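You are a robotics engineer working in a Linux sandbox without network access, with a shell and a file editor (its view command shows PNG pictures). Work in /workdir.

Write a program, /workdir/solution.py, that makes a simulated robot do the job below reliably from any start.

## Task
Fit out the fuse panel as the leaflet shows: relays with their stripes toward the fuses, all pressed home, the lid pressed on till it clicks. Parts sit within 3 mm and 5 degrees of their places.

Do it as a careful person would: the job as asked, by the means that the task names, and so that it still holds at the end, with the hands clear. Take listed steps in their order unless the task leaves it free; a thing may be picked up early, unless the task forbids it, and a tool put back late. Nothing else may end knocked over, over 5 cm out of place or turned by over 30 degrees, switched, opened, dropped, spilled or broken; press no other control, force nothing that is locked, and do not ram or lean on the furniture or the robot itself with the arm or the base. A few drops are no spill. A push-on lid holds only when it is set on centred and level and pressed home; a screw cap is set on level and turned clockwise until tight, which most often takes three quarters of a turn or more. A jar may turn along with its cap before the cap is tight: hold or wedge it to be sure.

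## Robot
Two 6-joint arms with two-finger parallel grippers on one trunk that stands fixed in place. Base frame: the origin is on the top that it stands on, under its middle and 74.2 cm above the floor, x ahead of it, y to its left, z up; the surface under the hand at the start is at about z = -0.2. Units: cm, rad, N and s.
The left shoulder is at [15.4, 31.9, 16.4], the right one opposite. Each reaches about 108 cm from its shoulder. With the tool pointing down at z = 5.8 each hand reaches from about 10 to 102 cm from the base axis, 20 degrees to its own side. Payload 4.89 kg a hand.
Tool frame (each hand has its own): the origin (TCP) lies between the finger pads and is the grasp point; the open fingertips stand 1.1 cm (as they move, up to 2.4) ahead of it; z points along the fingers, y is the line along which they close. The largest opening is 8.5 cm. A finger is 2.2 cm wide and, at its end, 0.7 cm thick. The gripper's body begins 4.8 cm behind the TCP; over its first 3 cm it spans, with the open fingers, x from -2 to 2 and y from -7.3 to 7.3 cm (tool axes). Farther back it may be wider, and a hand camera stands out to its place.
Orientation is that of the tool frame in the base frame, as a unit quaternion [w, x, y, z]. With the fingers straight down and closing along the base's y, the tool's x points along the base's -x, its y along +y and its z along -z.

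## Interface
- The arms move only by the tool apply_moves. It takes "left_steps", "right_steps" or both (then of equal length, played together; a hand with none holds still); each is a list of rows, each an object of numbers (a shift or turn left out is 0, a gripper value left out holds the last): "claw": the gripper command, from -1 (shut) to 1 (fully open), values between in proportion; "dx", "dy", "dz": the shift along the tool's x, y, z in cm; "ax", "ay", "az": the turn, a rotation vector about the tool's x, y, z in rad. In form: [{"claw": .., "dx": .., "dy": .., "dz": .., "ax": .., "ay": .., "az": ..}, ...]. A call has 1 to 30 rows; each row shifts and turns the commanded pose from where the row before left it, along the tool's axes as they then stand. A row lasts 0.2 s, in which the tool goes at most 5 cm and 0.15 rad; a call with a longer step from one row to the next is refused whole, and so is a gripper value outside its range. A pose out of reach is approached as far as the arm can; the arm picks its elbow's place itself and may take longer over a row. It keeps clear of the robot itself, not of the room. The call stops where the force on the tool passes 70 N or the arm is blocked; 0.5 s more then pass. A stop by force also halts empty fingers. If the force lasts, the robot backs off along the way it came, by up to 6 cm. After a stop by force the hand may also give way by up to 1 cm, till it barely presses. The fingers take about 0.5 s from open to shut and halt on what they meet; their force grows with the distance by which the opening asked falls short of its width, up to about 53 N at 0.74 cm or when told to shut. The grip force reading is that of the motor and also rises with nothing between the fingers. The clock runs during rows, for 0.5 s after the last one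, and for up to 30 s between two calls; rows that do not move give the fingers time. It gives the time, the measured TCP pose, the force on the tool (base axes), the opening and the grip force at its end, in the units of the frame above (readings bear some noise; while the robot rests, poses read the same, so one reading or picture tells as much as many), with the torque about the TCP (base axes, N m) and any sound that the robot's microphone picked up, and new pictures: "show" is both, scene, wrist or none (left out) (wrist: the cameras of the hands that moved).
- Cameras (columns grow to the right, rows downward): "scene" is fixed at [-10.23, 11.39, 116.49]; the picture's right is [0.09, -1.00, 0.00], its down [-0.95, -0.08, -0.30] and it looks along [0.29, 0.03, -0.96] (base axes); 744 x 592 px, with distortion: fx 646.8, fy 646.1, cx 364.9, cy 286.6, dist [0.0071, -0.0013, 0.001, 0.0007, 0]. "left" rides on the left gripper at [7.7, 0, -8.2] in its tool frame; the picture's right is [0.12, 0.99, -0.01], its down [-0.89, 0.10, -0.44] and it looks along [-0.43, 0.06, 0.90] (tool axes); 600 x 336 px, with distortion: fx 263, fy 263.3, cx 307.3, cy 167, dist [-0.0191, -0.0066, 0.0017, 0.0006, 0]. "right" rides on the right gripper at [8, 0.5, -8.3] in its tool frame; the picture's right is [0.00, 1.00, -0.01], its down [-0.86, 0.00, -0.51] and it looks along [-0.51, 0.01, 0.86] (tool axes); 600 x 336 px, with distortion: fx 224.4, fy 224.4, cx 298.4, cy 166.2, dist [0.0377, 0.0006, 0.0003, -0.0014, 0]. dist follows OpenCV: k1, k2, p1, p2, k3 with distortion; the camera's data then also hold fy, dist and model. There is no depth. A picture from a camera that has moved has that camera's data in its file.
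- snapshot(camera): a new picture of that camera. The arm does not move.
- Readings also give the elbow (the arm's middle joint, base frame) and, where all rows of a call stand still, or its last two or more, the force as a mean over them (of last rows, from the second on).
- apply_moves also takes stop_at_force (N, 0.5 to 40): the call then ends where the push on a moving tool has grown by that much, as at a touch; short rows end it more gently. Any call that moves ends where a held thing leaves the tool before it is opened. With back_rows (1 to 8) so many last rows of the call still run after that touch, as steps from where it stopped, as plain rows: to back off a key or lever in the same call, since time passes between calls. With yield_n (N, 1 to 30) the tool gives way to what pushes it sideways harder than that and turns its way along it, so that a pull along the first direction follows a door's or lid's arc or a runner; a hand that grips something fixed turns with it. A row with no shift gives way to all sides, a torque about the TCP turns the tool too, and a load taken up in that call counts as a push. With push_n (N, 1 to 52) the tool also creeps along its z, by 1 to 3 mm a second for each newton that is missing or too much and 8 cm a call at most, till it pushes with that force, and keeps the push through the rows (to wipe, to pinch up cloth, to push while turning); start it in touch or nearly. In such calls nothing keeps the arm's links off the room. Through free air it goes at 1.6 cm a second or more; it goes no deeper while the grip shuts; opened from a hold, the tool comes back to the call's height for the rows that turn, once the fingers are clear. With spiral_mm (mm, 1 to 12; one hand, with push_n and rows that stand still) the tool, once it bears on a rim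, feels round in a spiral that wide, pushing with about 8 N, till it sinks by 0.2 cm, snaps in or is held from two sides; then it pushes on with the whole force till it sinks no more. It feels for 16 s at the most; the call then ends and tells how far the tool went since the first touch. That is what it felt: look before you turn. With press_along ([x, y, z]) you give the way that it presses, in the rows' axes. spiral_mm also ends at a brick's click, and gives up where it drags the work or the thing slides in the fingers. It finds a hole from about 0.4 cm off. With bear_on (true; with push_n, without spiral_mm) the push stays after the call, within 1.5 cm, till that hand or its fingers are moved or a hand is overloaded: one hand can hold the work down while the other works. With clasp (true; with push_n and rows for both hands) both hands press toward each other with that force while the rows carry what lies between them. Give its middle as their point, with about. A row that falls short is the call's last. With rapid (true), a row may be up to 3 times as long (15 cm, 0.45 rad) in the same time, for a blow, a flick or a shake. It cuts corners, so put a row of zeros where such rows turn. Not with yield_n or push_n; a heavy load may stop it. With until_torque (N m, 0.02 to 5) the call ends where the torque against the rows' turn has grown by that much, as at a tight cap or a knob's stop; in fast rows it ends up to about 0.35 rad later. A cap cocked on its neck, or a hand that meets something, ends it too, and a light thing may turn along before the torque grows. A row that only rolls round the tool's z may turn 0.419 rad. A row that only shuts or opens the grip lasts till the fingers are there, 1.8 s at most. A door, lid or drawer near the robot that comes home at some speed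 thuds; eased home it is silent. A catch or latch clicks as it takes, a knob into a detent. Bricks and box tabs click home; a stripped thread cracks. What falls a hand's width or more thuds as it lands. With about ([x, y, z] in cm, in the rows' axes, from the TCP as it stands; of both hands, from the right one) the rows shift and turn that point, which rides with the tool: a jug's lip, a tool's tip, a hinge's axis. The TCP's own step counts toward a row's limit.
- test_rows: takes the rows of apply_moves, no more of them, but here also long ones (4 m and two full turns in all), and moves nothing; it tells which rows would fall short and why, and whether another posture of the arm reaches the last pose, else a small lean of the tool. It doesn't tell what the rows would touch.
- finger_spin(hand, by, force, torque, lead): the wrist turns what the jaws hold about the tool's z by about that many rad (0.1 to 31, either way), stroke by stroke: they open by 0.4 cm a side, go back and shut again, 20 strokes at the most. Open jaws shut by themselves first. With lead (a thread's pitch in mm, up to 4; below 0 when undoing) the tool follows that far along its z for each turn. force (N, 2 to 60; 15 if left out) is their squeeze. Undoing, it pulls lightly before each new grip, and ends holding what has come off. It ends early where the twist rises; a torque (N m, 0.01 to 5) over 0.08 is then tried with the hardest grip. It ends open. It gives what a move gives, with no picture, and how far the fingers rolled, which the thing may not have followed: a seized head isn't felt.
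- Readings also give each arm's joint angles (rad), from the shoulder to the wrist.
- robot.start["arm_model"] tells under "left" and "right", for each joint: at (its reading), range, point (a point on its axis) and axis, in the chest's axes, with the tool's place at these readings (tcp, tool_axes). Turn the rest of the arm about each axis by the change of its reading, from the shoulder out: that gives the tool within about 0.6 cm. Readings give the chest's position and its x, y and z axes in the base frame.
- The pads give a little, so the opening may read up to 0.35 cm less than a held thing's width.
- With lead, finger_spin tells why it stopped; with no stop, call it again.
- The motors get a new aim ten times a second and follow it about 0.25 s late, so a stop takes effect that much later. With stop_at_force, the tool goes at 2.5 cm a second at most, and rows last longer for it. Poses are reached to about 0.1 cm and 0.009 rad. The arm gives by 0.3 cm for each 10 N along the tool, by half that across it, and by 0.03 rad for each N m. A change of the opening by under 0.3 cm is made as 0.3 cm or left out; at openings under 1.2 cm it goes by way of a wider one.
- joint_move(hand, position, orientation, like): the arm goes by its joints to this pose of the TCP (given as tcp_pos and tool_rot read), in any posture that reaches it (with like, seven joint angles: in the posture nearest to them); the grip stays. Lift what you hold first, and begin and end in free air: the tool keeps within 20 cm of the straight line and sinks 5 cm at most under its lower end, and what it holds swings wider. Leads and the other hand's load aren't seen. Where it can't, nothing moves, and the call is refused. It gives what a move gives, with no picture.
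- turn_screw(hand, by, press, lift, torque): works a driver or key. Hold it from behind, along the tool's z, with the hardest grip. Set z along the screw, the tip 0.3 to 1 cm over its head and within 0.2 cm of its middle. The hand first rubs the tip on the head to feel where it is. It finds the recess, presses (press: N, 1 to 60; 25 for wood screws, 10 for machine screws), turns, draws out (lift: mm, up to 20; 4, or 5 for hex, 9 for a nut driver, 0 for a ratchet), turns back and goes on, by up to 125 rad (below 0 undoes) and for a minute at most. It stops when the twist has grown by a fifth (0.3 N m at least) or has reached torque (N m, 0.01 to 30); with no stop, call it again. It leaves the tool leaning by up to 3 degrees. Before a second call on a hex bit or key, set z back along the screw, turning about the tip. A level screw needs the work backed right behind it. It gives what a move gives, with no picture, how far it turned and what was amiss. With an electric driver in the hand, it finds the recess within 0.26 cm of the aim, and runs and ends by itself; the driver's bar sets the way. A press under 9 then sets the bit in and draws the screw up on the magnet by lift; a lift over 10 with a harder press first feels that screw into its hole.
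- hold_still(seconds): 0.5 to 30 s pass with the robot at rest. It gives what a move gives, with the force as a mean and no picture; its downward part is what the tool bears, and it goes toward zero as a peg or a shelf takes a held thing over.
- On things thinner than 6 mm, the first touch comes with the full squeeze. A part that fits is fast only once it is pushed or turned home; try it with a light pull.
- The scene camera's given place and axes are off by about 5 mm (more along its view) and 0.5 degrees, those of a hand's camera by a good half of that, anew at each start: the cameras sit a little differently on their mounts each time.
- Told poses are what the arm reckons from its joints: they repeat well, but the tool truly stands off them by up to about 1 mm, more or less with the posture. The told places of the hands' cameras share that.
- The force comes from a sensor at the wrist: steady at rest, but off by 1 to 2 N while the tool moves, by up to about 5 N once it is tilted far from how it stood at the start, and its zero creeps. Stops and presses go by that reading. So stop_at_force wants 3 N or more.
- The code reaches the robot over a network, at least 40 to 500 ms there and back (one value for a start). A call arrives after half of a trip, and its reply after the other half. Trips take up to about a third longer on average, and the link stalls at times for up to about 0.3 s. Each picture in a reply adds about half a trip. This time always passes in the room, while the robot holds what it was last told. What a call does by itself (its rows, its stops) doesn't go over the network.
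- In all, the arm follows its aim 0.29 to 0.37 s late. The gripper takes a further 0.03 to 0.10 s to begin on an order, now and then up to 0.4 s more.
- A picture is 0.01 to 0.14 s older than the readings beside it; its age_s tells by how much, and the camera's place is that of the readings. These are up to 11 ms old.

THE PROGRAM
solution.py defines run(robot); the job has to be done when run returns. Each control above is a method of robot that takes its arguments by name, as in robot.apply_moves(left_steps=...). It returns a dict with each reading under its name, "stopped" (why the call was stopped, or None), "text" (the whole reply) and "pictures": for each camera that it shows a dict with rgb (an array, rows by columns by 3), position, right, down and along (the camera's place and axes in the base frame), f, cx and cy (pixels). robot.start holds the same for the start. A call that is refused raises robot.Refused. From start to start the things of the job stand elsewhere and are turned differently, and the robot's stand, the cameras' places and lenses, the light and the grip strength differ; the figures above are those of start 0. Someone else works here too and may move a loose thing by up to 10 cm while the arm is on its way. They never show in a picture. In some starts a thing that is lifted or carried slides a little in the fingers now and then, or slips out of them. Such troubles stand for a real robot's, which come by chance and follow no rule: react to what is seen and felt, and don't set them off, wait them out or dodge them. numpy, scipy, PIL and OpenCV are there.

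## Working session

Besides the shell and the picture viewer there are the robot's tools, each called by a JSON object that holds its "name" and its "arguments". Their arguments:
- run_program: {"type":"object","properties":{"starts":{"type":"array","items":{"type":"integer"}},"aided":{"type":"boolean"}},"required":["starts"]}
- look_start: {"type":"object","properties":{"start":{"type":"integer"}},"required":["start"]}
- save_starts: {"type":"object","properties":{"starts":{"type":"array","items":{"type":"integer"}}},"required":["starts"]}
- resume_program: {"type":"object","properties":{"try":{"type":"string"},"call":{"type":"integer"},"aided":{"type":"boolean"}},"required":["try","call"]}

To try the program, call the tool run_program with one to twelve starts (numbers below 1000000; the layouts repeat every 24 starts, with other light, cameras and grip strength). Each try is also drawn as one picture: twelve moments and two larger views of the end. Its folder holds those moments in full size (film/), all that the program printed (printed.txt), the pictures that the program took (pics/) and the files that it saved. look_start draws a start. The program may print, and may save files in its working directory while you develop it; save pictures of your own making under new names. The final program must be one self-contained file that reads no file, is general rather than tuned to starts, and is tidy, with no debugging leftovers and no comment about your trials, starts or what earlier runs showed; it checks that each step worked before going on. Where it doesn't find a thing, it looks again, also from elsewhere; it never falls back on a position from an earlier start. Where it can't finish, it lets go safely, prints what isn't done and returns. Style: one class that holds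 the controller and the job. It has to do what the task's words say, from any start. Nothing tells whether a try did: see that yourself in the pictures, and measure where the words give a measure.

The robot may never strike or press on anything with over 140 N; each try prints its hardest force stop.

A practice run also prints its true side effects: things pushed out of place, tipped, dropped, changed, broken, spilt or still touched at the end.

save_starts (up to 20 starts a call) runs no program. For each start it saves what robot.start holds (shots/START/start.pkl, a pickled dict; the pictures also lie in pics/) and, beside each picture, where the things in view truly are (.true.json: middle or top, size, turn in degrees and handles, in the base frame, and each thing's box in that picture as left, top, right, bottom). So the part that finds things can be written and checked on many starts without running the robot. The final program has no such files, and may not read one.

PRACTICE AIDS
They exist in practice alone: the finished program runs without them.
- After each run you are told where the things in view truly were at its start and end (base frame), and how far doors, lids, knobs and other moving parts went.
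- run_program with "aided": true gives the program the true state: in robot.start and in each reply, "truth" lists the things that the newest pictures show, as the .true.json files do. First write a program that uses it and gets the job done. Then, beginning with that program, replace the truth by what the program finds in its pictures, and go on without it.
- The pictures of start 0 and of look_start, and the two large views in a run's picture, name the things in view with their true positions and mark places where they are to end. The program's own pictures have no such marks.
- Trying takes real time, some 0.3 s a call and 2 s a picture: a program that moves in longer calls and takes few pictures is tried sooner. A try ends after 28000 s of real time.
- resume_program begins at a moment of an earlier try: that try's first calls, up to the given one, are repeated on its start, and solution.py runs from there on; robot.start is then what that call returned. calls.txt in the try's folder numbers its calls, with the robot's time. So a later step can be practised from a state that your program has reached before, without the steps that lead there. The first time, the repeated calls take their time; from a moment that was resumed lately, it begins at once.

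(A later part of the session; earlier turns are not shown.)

View /workdir/tmp/sc0.png

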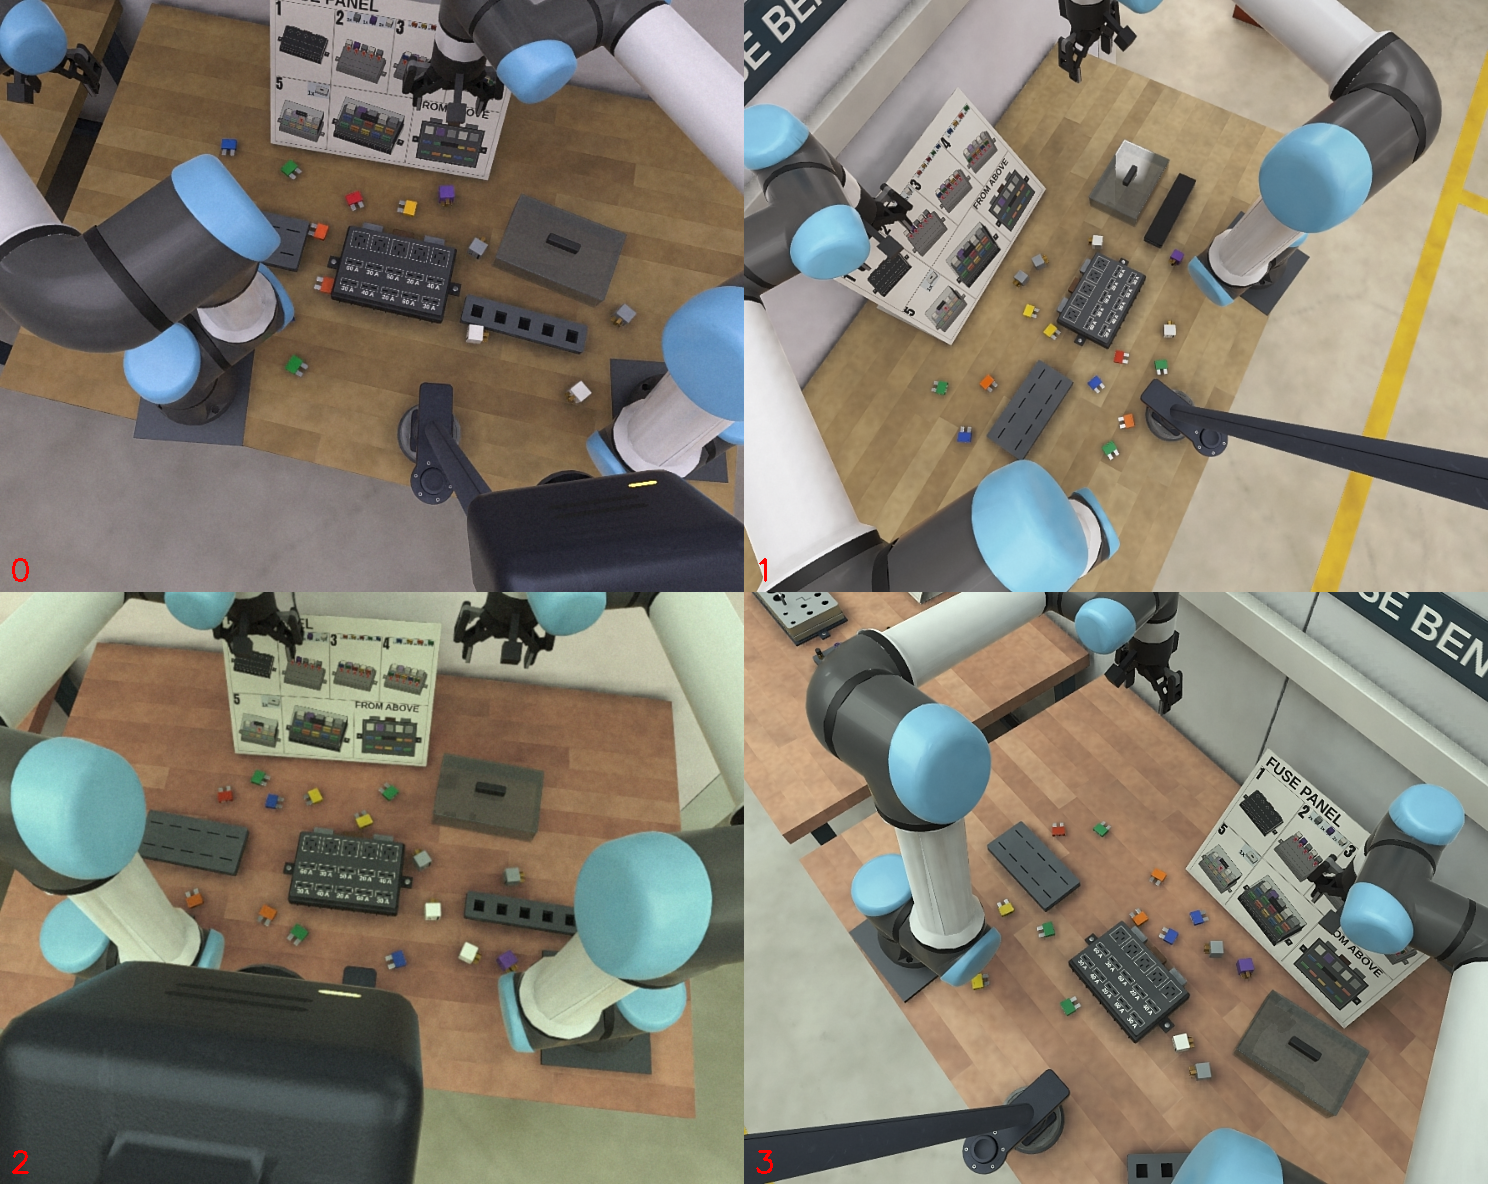

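View /workdir/tmp/sc4.png

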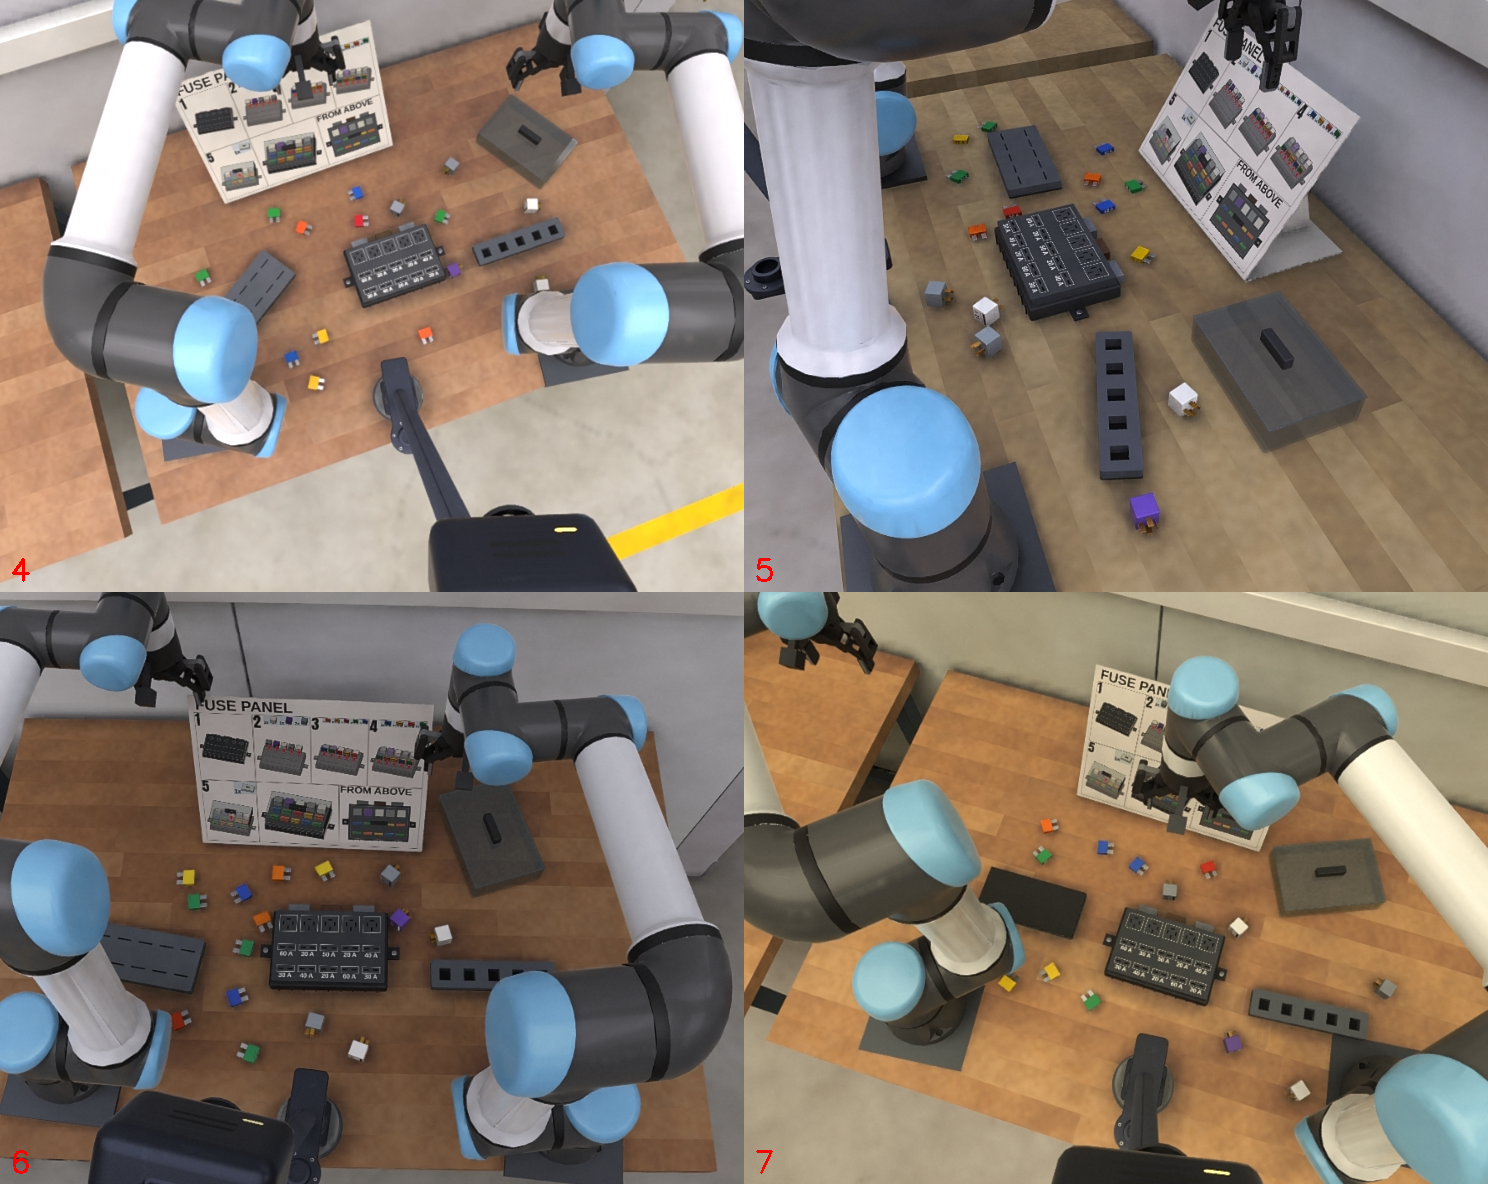

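View /workdir/tmp/sc12.png

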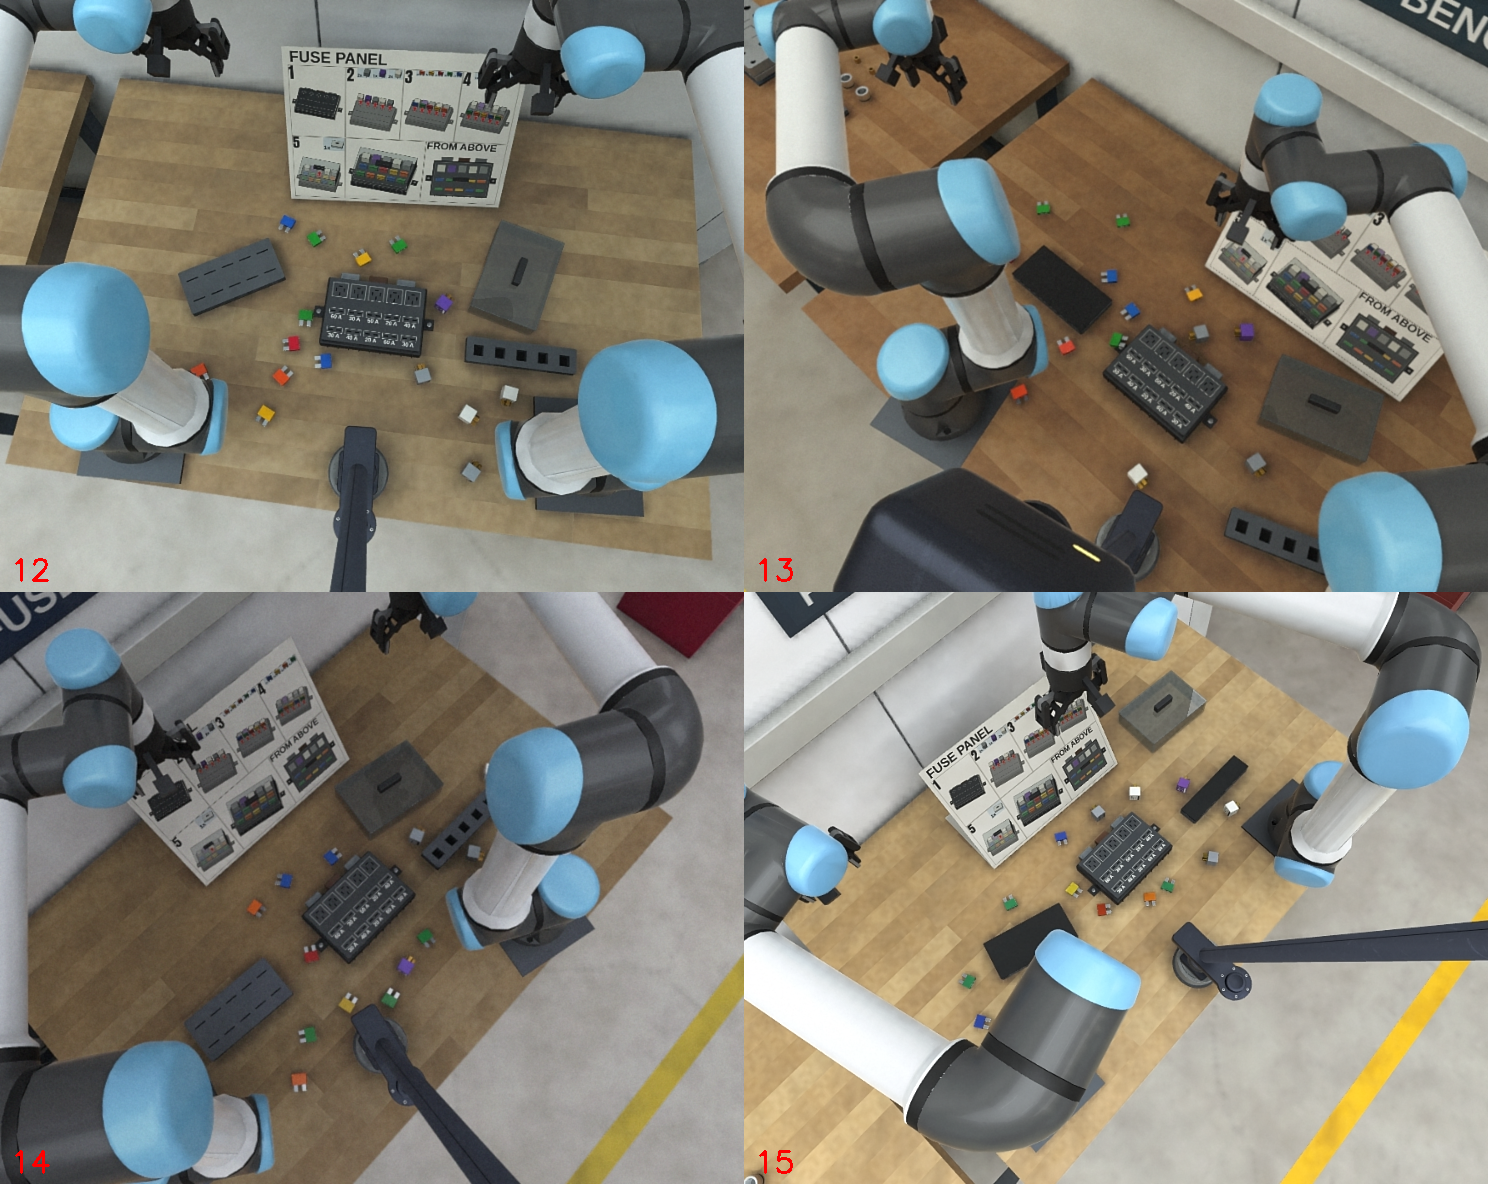

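View /workdir/tmp/sc8.png

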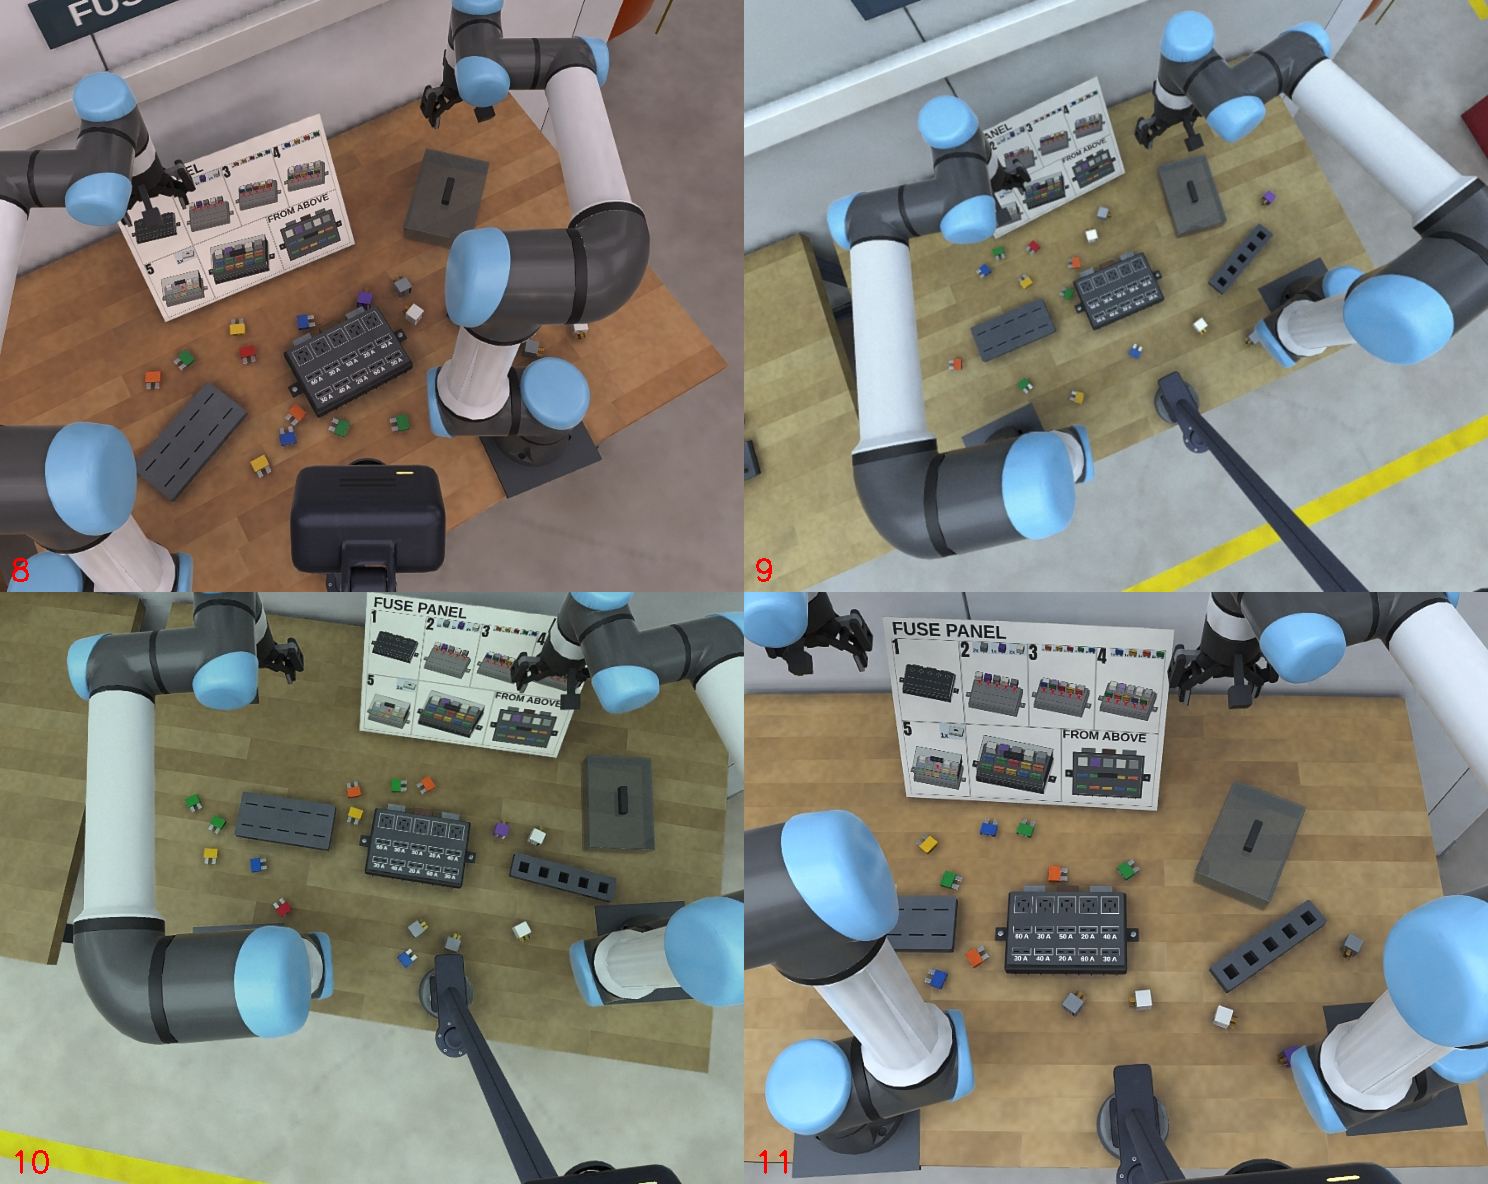

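View /workdir/tmp/sc16.png

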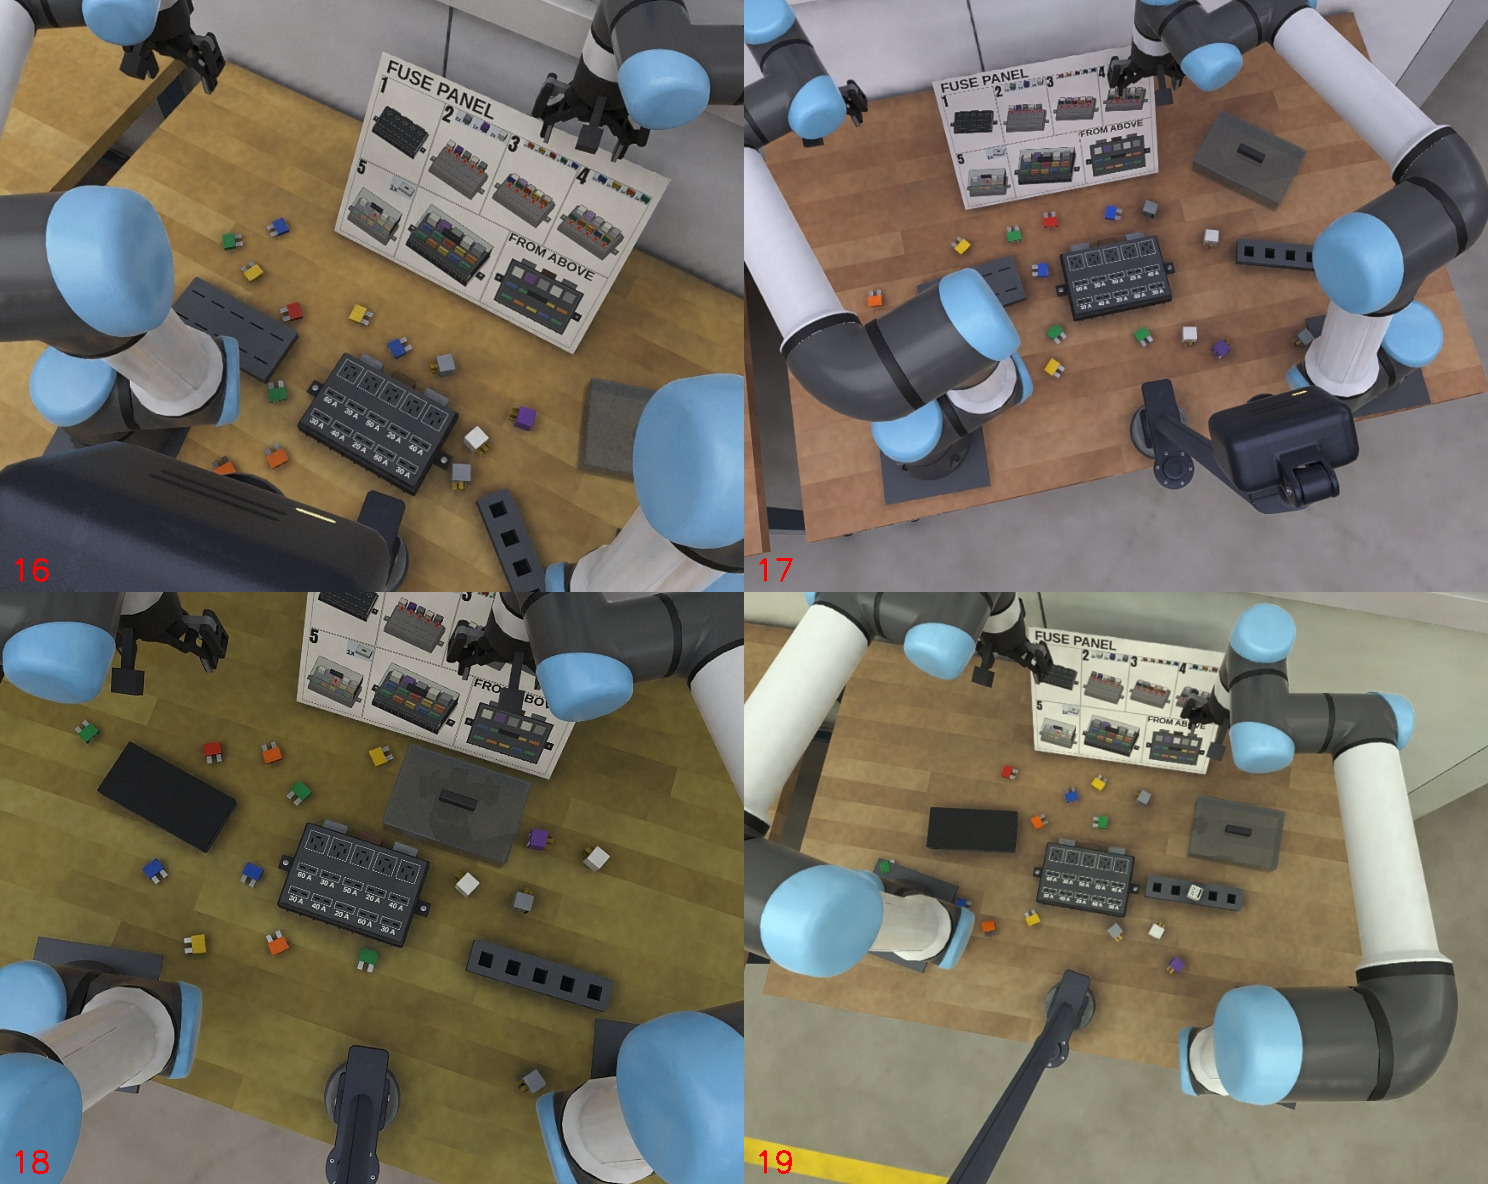

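View /workdir/tmp/sc20.png

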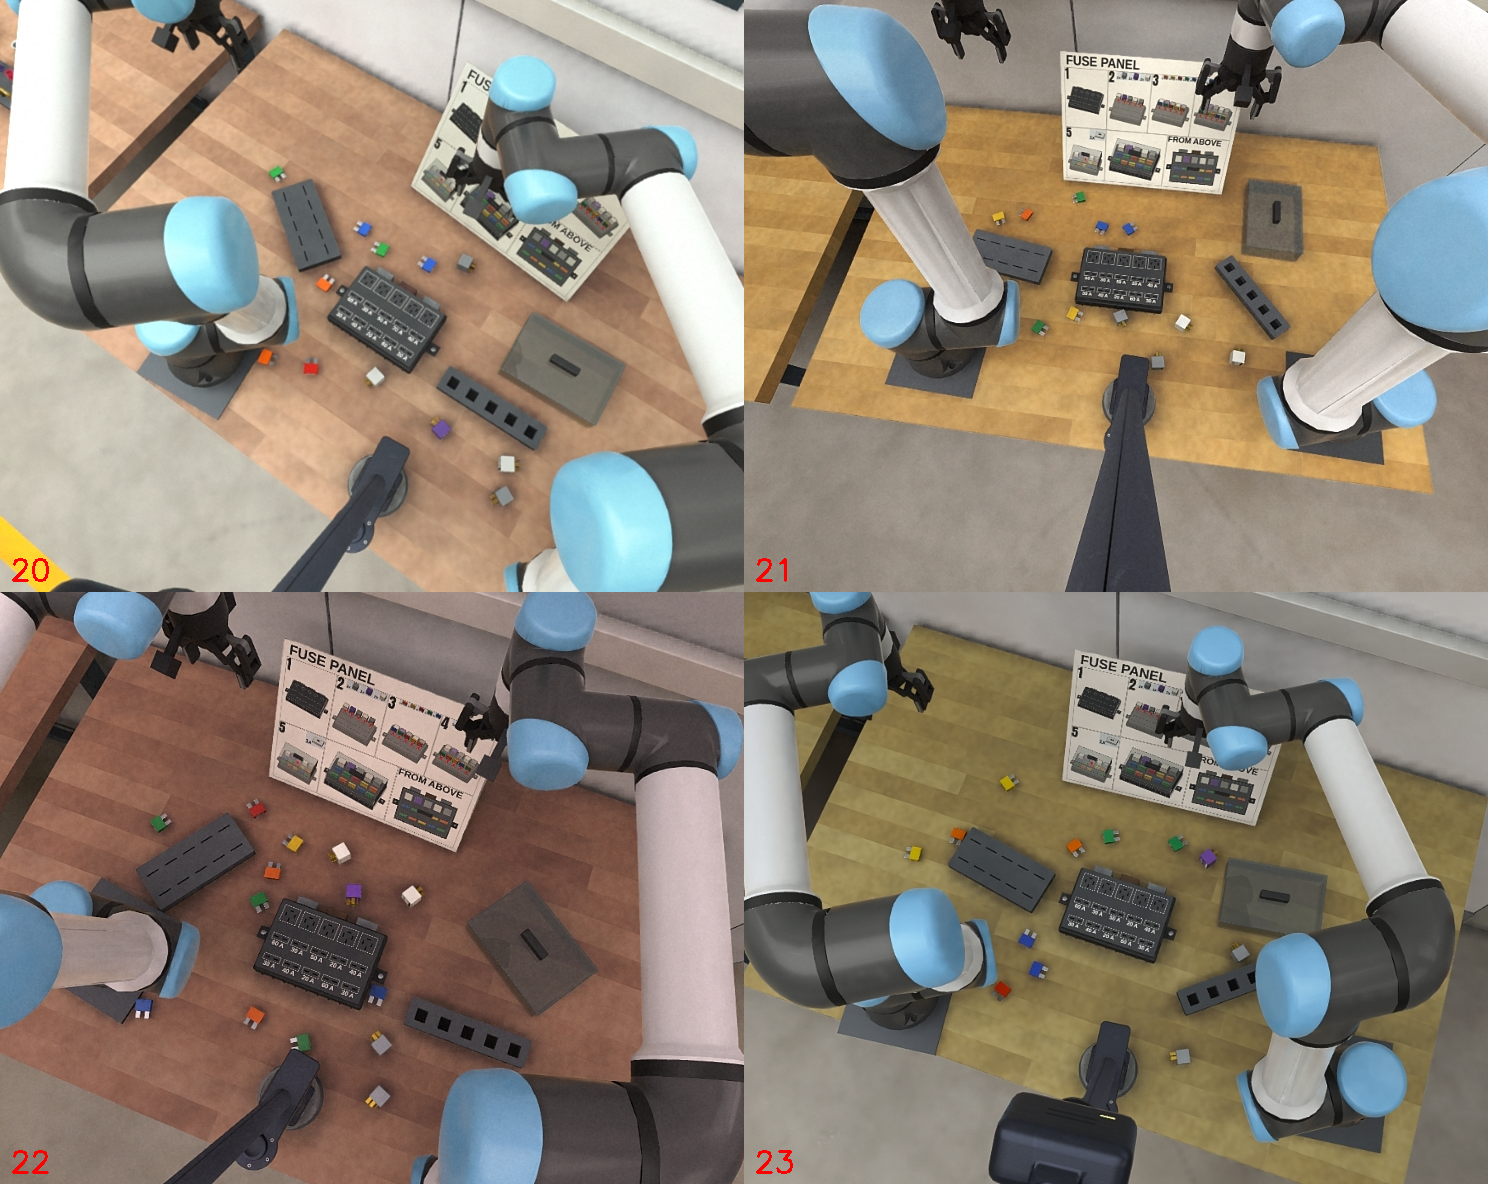

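```bash
cd /workdir && python3 -c "
import json,glob
for s in range(24):
    T={}
    for f in glob.glob(f'shots/{s}/pics/*.true.json'):
        for t in json.load(open(f))['things']:
            T[(t['name'],tuple(t.get('centre',t.get('top',[]))))]=t
    print(s, len([1 for k in T if k[0]=='blade fuse']), len([1 for k in T if k[0]=='cube relay']),set((t['name'][:2],tuple(t['size']),t['tilt'],tuple(t['foot_top_z'])) for k,t in T.items() if k[0] in('blade fuse','cube relay')))
    print('   ',[(t['name'][-7:],t['centre'],t['size'],t['yaw'],t['tilt']) for k,t in T.items() if k[0] not in('blade fuse','cube relay')])
"
```

```text
0 8 5 {('cu', (2.8, 2.8, 3.7), 90, (-0.2, 2.6)), ('bl', (2.9, 0.9, 3.4), 90, (-0.2, 0.7))}
    [('nel lid', [35.5, -22.6, 3.2], [20.8, 14.2, 6.8], 70.0, 0), ('leaflet', [62.6, 11.2, 13.8], [44.1, 20.2, 27.9], -97.0, 0), (' holder', [34.8, 35.7, 0.8], [20.9, 10.0, 2.0], -99.0, 0)]
1 10 5 {('cu', (2.6, 2.6, 3.4), 90, (-0.2, 2.4)), ('bl', (2.7, 0.8, 3.1), 90, (-0.2, 0.6))}
    [('nel lid', [42.4, -39.3, 2.9], [19.3, 13.2, 6.3], 101.0, 0)]
2 10 5 {('cu', (2.7, 2.7, 3.6), 90, (-0.8, 1.9)), ('bl', (2.8, 0.9, 3.3), 90, (-0.8, 0.1))}
    [('nel lid', [45.4, -20.9, 2.5], [20.1, 13.8, 6.6], -96.0, 0)]
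3 10 4 {('cu', (2.6, 2.6, 3.5), 90, (-0.9, 1.8)), ('bl', (2.7, 0.8, 3.2), 90, (-0.9, 0.0))}
    [('nel lid', [42.2, -24.0, 2.3], [19.5, 13.3, 6.4], -78.0, 0), ('leaflet', [63.6, -6.0, 12.8], [43.3, 19.9, 27.4], -94.0, 0)]
4 10 5 {('bl', (2.7, 0.9, 3.2), 90, (-0.5, 0.3)), ('cu', (2.6, 2.6, 3.5), 90, (-0.5, 2.1))}
    [('nel lid', [52.7, -41.6, 2.7], [19.7, 13.5, 6.4], 40.0, 0)]
5 10 5 {('cu', (2.8, 2.8, 3.6), 90, (-0.9, 1.9)), ('bl', (2.9, 0.9, 3.4), 90, (-0.9, 0.0))}
    [('nel lid', [51.6, -31.2, 2.5], [20.5, 14.0, 6.7], 91.0, 0)]
6 10 5 {('cu', (2.7, 2.7, 3.6), 90, (-0.9, 1.8)), ('bl', (2.8, 0.9, 3.3), 90, (-0.9, 0.0))}
    [('nel lid', [55.9, -26.5, 2.4], [20.3, 13.9, 6.6], -157.0, 0)]
7 10 5 {('bl', (2.7, 0.8, 3.2), 90, (0.0, 0.8)), ('cu', (2.6, 2.6, 3.5), 90, (0.0, 2.6))}
    [('nel lid', [45.2, -27.7, 3.2], [19.6, 13.4, 6.4], 107.0, 0)]
8 10 5 {('bl', (2.9, 0.9, 3.4), 90, (-0.7, 0.2)), ('cu', (2.8, 2.8, 3.7), 90, (-0.7, 2.1))}
    [('nel lid', [56.9, -47.4, 2.6], [20.6, 14.1, 6.7], -37.0, 0)]
9 10 5 {('bl', (2.7, 0.8, 3.2), 90, (0.0, 0.8)), ('cu', (2.6, 2.6, 3.5), 90, (0.0, 2.6))}
    [('nel lid', [45.5, -28.0, 3.1], [19.4, 13.3, 6.3], 169.0, 0)]
10 10 5 {('bl', (2.8, 0.9, 3.3), 90, (-0.1, 0.7)), ('cu', (2.7, 2.7, 3.6), 90, (-0.1, 2.6))}
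    [('nel lid', [36.9, -38.8, 3.1], [20.0, 13.7, 6.5], 175.0, 0)]
11 9 5 {('bl', (2.7, 0.8, 3.2), 90, (-0.1, 0.8)), ('cu', (2.6, 2.6, 3.5), 90, (-0.1, 2.5))}
    [('nel lid', [44.6, -24.2, 3.1], [19.5, 13.3, 6.4], 152.0, 0), ('leaflet', [66.5, 11.8, 14.2], [45.2, 20.7, 28.5], -98.0, 0)]
12 10 5 {('cu', (2.6, 2.6, 3.5), 90, (-1.0, 1.7)), ('bl', (2.7, 0.8, 3.2), 90, (-1.0, -0.1))}
    [('nel lid', [39.1, -28.7, 2.2], [19.5, 13.3, 6.3], 161.0, 0)]
13 9 4 {('bl', (2.7, 0.8, 3.2), 90, (0.0, 0.8)), ('cu', (2.6, 2.6, 3.4), 90, (0.0, 2.6)), ('bl', (2.7, 0.8, 3.2), 111, (0.0, 2.0))}
    [('nel lid', [37.3, -19.7, 3.2], [19.4, 13.3, 6.3], 94.0, 0), ('leaflet', [61.2, -12.4, 14.3], [45.4, 20.8, 28.7], -101.0, 0), (' holder', [36.5, 35.0, 0.9], [19.6, 9.3, 1.9], -103.0, 180)]
14 9 4 {('bl', (2.8, 0.9, 3.3), 92, (-0.2, 0.8)), ('bl', (2.8, 0.9, 3.3), 90, (-0.2, 0.6)), ('cu', (2.7, 2.7, 3.6), 90, (-0.2, 2.5))}
    [('nel lid', [45.3, -31.1, 3.1], [20.3, 13.9, 6.6], -86.0, 0), ('leaflet', [62.4, -4.7, 13.6], [43.7, 20.0, 27.6], -77.0, 0), (' holder', [29.2, -40.4, 0.7], [22.0, 5.1, 1.9], -76.0, 0)]
15 0 0 set()
    []
16 9 4 {('bl', (2.8, 0.9, 3.3), 90, (-0.1, 0.7)), ('cu', (2.7, 2.7, 3.5), 90, (-0.1, 2.6))}
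    [('nel lid', [30.1, -33.8, 3.1], [20.0, 13.7, 6.5], -83.0, 0), ('leaflet', [54.9, 0.0, 14.1], [45.1, 20.7, 28.5], -102.0, 0), (' holder', [26.1, 33.2, 0.8], [20.1, 9.6, 1.9], -101.0, 0)]
17 9 5 {('bl', (2.7, 0.8, 3.1), 90, (-0.3, 0.5)), ('cu', (2.6, 2.6, 3.4), 90, (-0.3, 2.2))}
    [('nel lid', [49.9, -28.8, 2.8], [19.3, 13.2, 6.3], -129.0, 0), ('leaflet', [59.9, 9.7, 12.3], [40.0, 18.4, 25.3], -88.0, 0)]
18 10 5 {('bl', (2.7, 0.8, 3.2), 90, (-0.2, 0.7)), ('cu', (2.6, 2.6, 3.4), 90, (-0.2, 2.4))}
    [('nel lid', [44.5, -7.9, 3.0], [19.4, 13.3, 6.3], -101.0, 0)]
19 9 5 {('cu', (2.6, 2.6, 3.5), 0, (0.5, 4.0)), ('cu', (2.6, 2.6, 3.5), 90, (-0.5, 2.1)), ('bl', (2.7, 0.8, 3.2), 90, (-0.5, 0.4))}
    [('nel lid', [47.4, -21.6, 2.7], [19.4, 13.3, 6.3], -81.0, 0), ('leaflet', [64.3, 10.2, 12.1], [39.8, 18.3, 25.1], -79.0, 0)]
20 7 5 {('cu', (2.6, 2.6, 3.5), 90, (-0.4, 2.3)), ('bl', (2.7, 0.8, 3.2), 90, (-0.4, 0.5))}
    [('nel lid', [35.1, -20.7, 2.8], [19.7, 13.4, 6.4], 86.0, 0), ('leaflet', [63.1, 1.3, 12.8], [41.7, 19.1, 26.3], -103.0, 0), (' holder', [38.9, 39.0, 0.6], [19.8, 9.4, 1.9], -131.0, 0), (' holder', [22.4, -12.2, 0.6], [21.3, 4.9, 1.9], -95.0, 0)]
21 7 4 {('cu', (2.6, 2.6, 3.4), 90, (-0.2, 2.4)), ('bl', (2.7, 0.8, 3.1), 90, (-0.2, 0.6))}
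    [('nel lid', [47.9, -28.3, 3.0], [19.3, 13.2, 6.3], 0.0, 0), ('leaflet', [63.2, 4.7, 12.7], [40.8, 18.7, 25.8], -88.0, 0), (' holder', [27.4, -24.2, 0.7], [20.9, 4.8, 1.8], -139.0, 0), (' holder', [28.8, 33.2, 0.7], [19.4, 9.2, 1.8], -97.0, 0)]
22 9 5 {('cu', (2.7, 2.7, 3.6), 90, (-0.8, 1.9)), ('bl', (2.8, 0.9, 3.3), 90, (-0.8, 0.1))}
    [('nel lid', [42.6, -24.2, 2.5], [20.1, 13.8, 6.6], -116.0, 0), ('leaflet', [60.3, 16.5, 11.7], [39.7, 18.2, 25.1], -84.0, 0)]
23 9 3 {('bl', (2.7, 0.8, 3.2), 90, (-0.4, 0.4)), ('cu', (2.6, 2.6, 3.5), 90, (-0.4, 2.2))}
    [('nel lid', [38.2, -24.5, 2.8], [19.5, 13.3, 6.4], -89.0, 0), ('leaflet', [64.1, 1.1, 12.5], [40.9, 18.8, 25.8], -92.0, 0), (' holder', [33.7, 29.1, 0.5], [19.6, 9.4, 1.9], -108.0, 0)]
```

```bash
cd /workdir && mkdir -p dev && cat > dev/base.py <<'EOF'
import numpy as np, pickle, json, time
from scipy.spatial.transform import Rotation as Rot
def q2R(q): return Rot.from_quat([q[1],q[2],q[3],q[0]]).as_matrix()
def unit(v):
    v=np.asarray(v,float); return v/np.linalg.norm(v)
def frame(z,y):
    z=unit(z); y=np.asarray(y,float); y=unit(y-z*(y@z)); return np.column_stack([np.cross(y,z),y,z])
class B:
    def __init__(s,robot):
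        s.r=robot; s.last=robot.start; s.n=0
        s.cmd={h:s.pose(h) for h in('left','right')}
    def pose(s,h): return np.array(s.last[h+'_tcp_pos']),q2R(s.last[h+'_tool_rot'])
    def rows(s,h,p,R,step=4.5,turn=0.14):
        p0,R0=s.cmd[h]; p=np.asarray(p,float)
        rv=Rot.from_matrix(R0.T@R).as_rotvec()
        n=max(1,int(np.ceil(max(np.linalg.norm(p-p0)/step,np.linalg.norm(rv)/turn))))
        out=[]
        for i in range(n):
            Ri=R0@Rot.from_rotvec(rv*i/n).as_matrix(); d=Ri.T@(p-p0)/n
            out.append(dict(zip(('dx','dy','dz','ax','ay','az'),map(float,[*d,*(rv/n)]))))
        return out
    def go(s,h,p,R=None,claw=None,step=4.5,turn=0.14,show=None,v=False,**k):
        if R is None: R=s.cmd[h][1]
        rows=s.rows(h,p,R,step,turn)
        if claw is not None: rows[0]['claw']=claw
        for i in range(0,len(rows),30):
            kk=dict(k)
            if show and i+30>=len(rows): kk['show']=show
            s.last=s.r.apply_moves(**{h+'_steps':rows[i:i+30]},**kk)
            if s.last['stopped']: break
        pp,RR=s.pose(h)
        print(h,'t',s.last['time'],'->',np.round(p,2),'err',np.round(pp-p,2),np.round(Rot.from_matrix(RR@R.T).as_rotvec(),3),'F',s.last[h+'_force'],'w',s.last[h+'_gripper_width'],s.last['stopped'])
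        if v: print(s.last['text'])
        s.cmd[h]=(pp,RR) if s.last['stopped'] or k else (np.asarray(p,float),R)
        return s.last
    def claw(s,h,c,**k):
        s.last=s.r.apply_moves(**{h+'_steps':[{'claw':c}]},**k)
        print(h,'claw',c,s.last[h+'_gripper_width'],s.last[h+'_finger_force'],s.last[h+'_force'],s.last[h+'_tcp_pos'],s.last['stopped'])
        return s.last
    def snap(s,c,name):
        o=s.r.snapshot(camera=c); o['state']={k:v for k,v in s.last.items() if k not in('pictures','truth')}
        pickle.dump(o,open(name+'.pkl','wb')); return o
EOF
cat dev/base.py - > solution.py <<'EOF'
def run(robot):
    b=B(robot)
    print(json.dumps(robot.start.get('truth')))
    D=frame([0,0,-1],[0,1,0])
    b.go('right',[35,0,30],D,v=True)
    b.go('right',[35,-30,30],D)
    b.go('right',[35,-60,30],D)
    o=b.snap('scene','s1'); print(o['text'], o.keys())
    b.go('right',[35,-30,30],D)
    b.go('right',[28,8,20],D)
    b.snap('right','p1')
    b.go('right',[28,8,9],D)
    b.snap('right','p2')
    T=frame([-0.5,0,-0.86],[0,1,0])
    b.go('right',[31,8,7],T)
    b.snap('right','p3')
    b.claw('right',-1)
    b.snap('right','p4')
    b.claw('right',1)
    b.go('right',[41,4,6],D)
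    b.snap('right','p5')
    b.go('right',[38,0,18],D)
    b.go('right',[48,-1,12],frame([0.2,0,-1],[0,1,0]))
    b.snap('right','p6')
    print(robot.test_rows(right_steps=b.rows('right',[8.8,-25.6,3],D,step=20,turn=1)))
    print(robot.test_rows(right_steps=b.rows('right',[6,0,3],D,step=5,turn=1)))
    print(robot.test_rows(right_steps=b.rows('right',[30,0,10],D,step=5,turn=1)))
EOF
```

```text
(no output)
```

{"name": "run_program", "arguments": {"starts": [0], "aided": true}}

```text
start 0: the program ran to its end; ended at 22 s after 22 calls; force stops 0; side effects: none; picture: runs/004_start0/film.png
truly, at the start (base frame, cm): blade fuse middle [43.0, 6.1, 0.3], turned -10.0 degrees; blade fuse middle [49.4, 29.4, 0.3], turned 141.0 degrees; blade fuse middle [10.2, 24.3, 0.3], turned 152.0 degrees; blade fuse middle [36.9, 51.4, 0.3], turned 166.0 degrees; blade fuse middle [36.8, 22.9, 0.3], turned -14.0 degrees; blade fuse middle [26.1, 20.7, 0.3], turned -10.0 degrees; blade fuse middle [43.6, 16.3, 0.3], turned 116.0 degrees; blade fuse middle [53.6, 42.6, 0.3], turned 92.0 degrees; cube relay middle [8.8, -25.6, 1.2], turned 131.0 degrees; cube relay middle [18.3, -8.0, 1.2], turned 48.0 degrees; cube relay middle [45.4, -1.4, 1.2], turned -173.0 degrees; cube relay middle [35.5, -7.9, 1.2], turned -29.0 degrees; cube relay middle [23.6, -34.3, 1.2], turned 140.0 degrees; panel lid middle [35.5, -22.6, 3.2], turned 70.0 degrees; fuse panel leaflet middle [62.6, 11.2, 13.8], turned -97.0 degrees; fuse holder middle [34.8, 35.7, 0.8], turned -99.0 degrees
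truly, at the end (base frame, cm): blade fuse middle [43.0, 6.1, 0.3], turned -10.0 degrees; blade fuse middle [49.4, 29.4, 0.3], turned 141.0 degrees; blade fuse middle [10.2, 24.3, 0.3], turned 152.0 degrees; blade fuse middle [36.9, 51.4, 0.3], turned 166.0 degrees; blade fuse middle [36.8, 22.9, 0.3], turned -14.0 degrees; blade fuse middle [26.1, 20.7, 0.3], turned -10.0 degrees; blade fuse middle [43.6, 16.3, 0.3], turned 116.0 degrees; blade fuse middle [53.6, 42.6, 0.3], turned 92.0 degrees; cube relay middle [8.8, -25.6, 1.2], turned 131.0 degrees; cube relay middle [18.3, -8.0, 1.2], turned 48.0 degrees; cube relay middle [45.4, -1.4, 1.2], turned -173.0 degrees; cube relay middle [35.5, -7.9, 1.2], turned -29.0 degrees; cube relay middle [23.6, -34.3, 1.2], turned 140.0 degrees; panel lid middle [35.5, -22.6, 3.2], turned 70.0 degrees; fuse panel leaflet middle [62.6, 11.2, 13.8], turned -97.0 degrees; relay holder middle [21.0, -16.4, 0.8], turned -101.0 degrees
me': 'relay holder', 'centre': [21.0, -16.4, 0.8], 'size': [22.5, 5.2, 2.0], 'yaw': -101.0, 'tilt': 0, 'foot_top_z': [-0.2, 1.8]}, {'name': 'fuse holder', 'centre': [34.8, 35.7, 0.8], 'size': [20.9, 10.0, 2.0], 'yaw': -99.0, 'tilt': 0, 'foot_top_z': [-0.2, 1.8]}], 'pictures': {}}
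{'stopped': None, 'text': 'every row is in reach', 'every row is in reach': '', 'truth': [{'name': 'blade fuse', 'centre': [43.0, 6.1, 0.3], 'size': [2.9, 0.9, 3.4], 'yaw': -10.0, 'tilt': 90, 'foot_top_z': [-0.2, 0.7]}, {'name': 'blade fuse', 'centre': [49.4, 29.4, 0.3], 'size': [2.9, 0.9, 3.4], 'yaw': 141.0, 'tilt': 90, 'foot_top_z': [-0.2, 0.7]}, {'name': 'blade fuse', 'centre': [10.2, 24.3, 0.3], 'size': [2.9, 0.9, 3.4], 'yaw': 152.0, 'tilt': 90, 'foot_top_z': [-0.2, 0.7]}, {'name': 'blade fuse', 'centre': [36.9, 51.4, 0.3], 'size': [2.9, 0.9, 3.4], 'yaw': 166.0, 'tilt': 90, 'foot_top_z': [-0.2, 0.7]}, {'name': 'blade fuse', 'centre': [36.8, 22.9, 0.3], 'size': [2.9, 0.9, 3.4], 'yaw': -14.0, 'tilt': 90, 'foot_top_z': [-0.2, 0.7]}, {'name': 'blade fuse', 'centre': [26.1, 20.7, 0.3], 'size': [2.9, 0.9, 3.4], 'yaw': -10.0, 'tilt': 90, 'foot_top_z': [-0.2, 0.7]}, {'name': 'blade fuse', 'centre': [43.6, 16.3, 0.3], 'size': [2.9, 0.9, 3.4], 'yaw': 116.0, 'tilt': 90, 'foot_top_z': [-0.2, 0.7]}, {'name': 'blade fuse', 'centre': [53.6, 42.6, 0.3], 'size': [2.9, 0.9, 3.4], 'yaw': 92.0, 'tilt': 90, 'foot_top_z': [-0.2, 0.7]}, {'name': 'cube relay', 'centre': [8.8, -25.6, 1.2], 'size': [2.8, 2.8, 3.7], 'yaw': 131.0, 'tilt': 90, 'foot_top_z': [-0.2, 2.6]}, {'name': 'cube relay', 'centre': [18.3, -8.0, 1.2], 'size': [2.8, 2.8, 3.7], 'yaw': 48.0, 'tilt': 90, 'foot_top_z': [-0.2, 2.6]}, {'name': 'cube relay', 'centre': [45.4, -1.4, 1.2], 'size': [2.8, 2.8, 3.7], 'yaw': -173.0, 'tilt': 90, 'foot_top_z': [-0.2, 2.6]}, {'name': 'cube relay', 'centre': [35.5, -7.9, 1.2], 'size': [2.8, 2.8, 3.7], 'yaw': -29.0, 'tilt': 90, 'foot_top_z': [-0.2, 2.6]}, {'name': 'panel lid', 'centre': [35.5, -22.6, 3.2], 'size': [20.8, 14.2, 6.8], 'yaw': 70.0, 'tilt': 0, 'foot_top_z': [-0.2, 6.6]}, {'name': 'fuse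 panel leaflet', 'centre': [62.6, 11.2, 13.8], 'size': [44.1, 20.2, 27.9], 'yaw': -97.0, 'tilt': 0, 'foot_top_z': [-0.2, 27.7]}, {'name': 'relay holder', 'centre': [21.0, -16.4, 0.8], 'size': [22.5, 5.2, 2.0], 'yaw': -101.0, 'tilt': 0, 'foot_top_z': [-0.2, 1.8]}, {'name': 'fuse holder', 'centre': [34.8, 35.7, 0.8], 'size': [20.9, 10.0, 2.0], 'yaw': -99.0, 'tilt': 0, 'foot_top_z': [-0.2, 1.8]}], 'pictures': {}}
```

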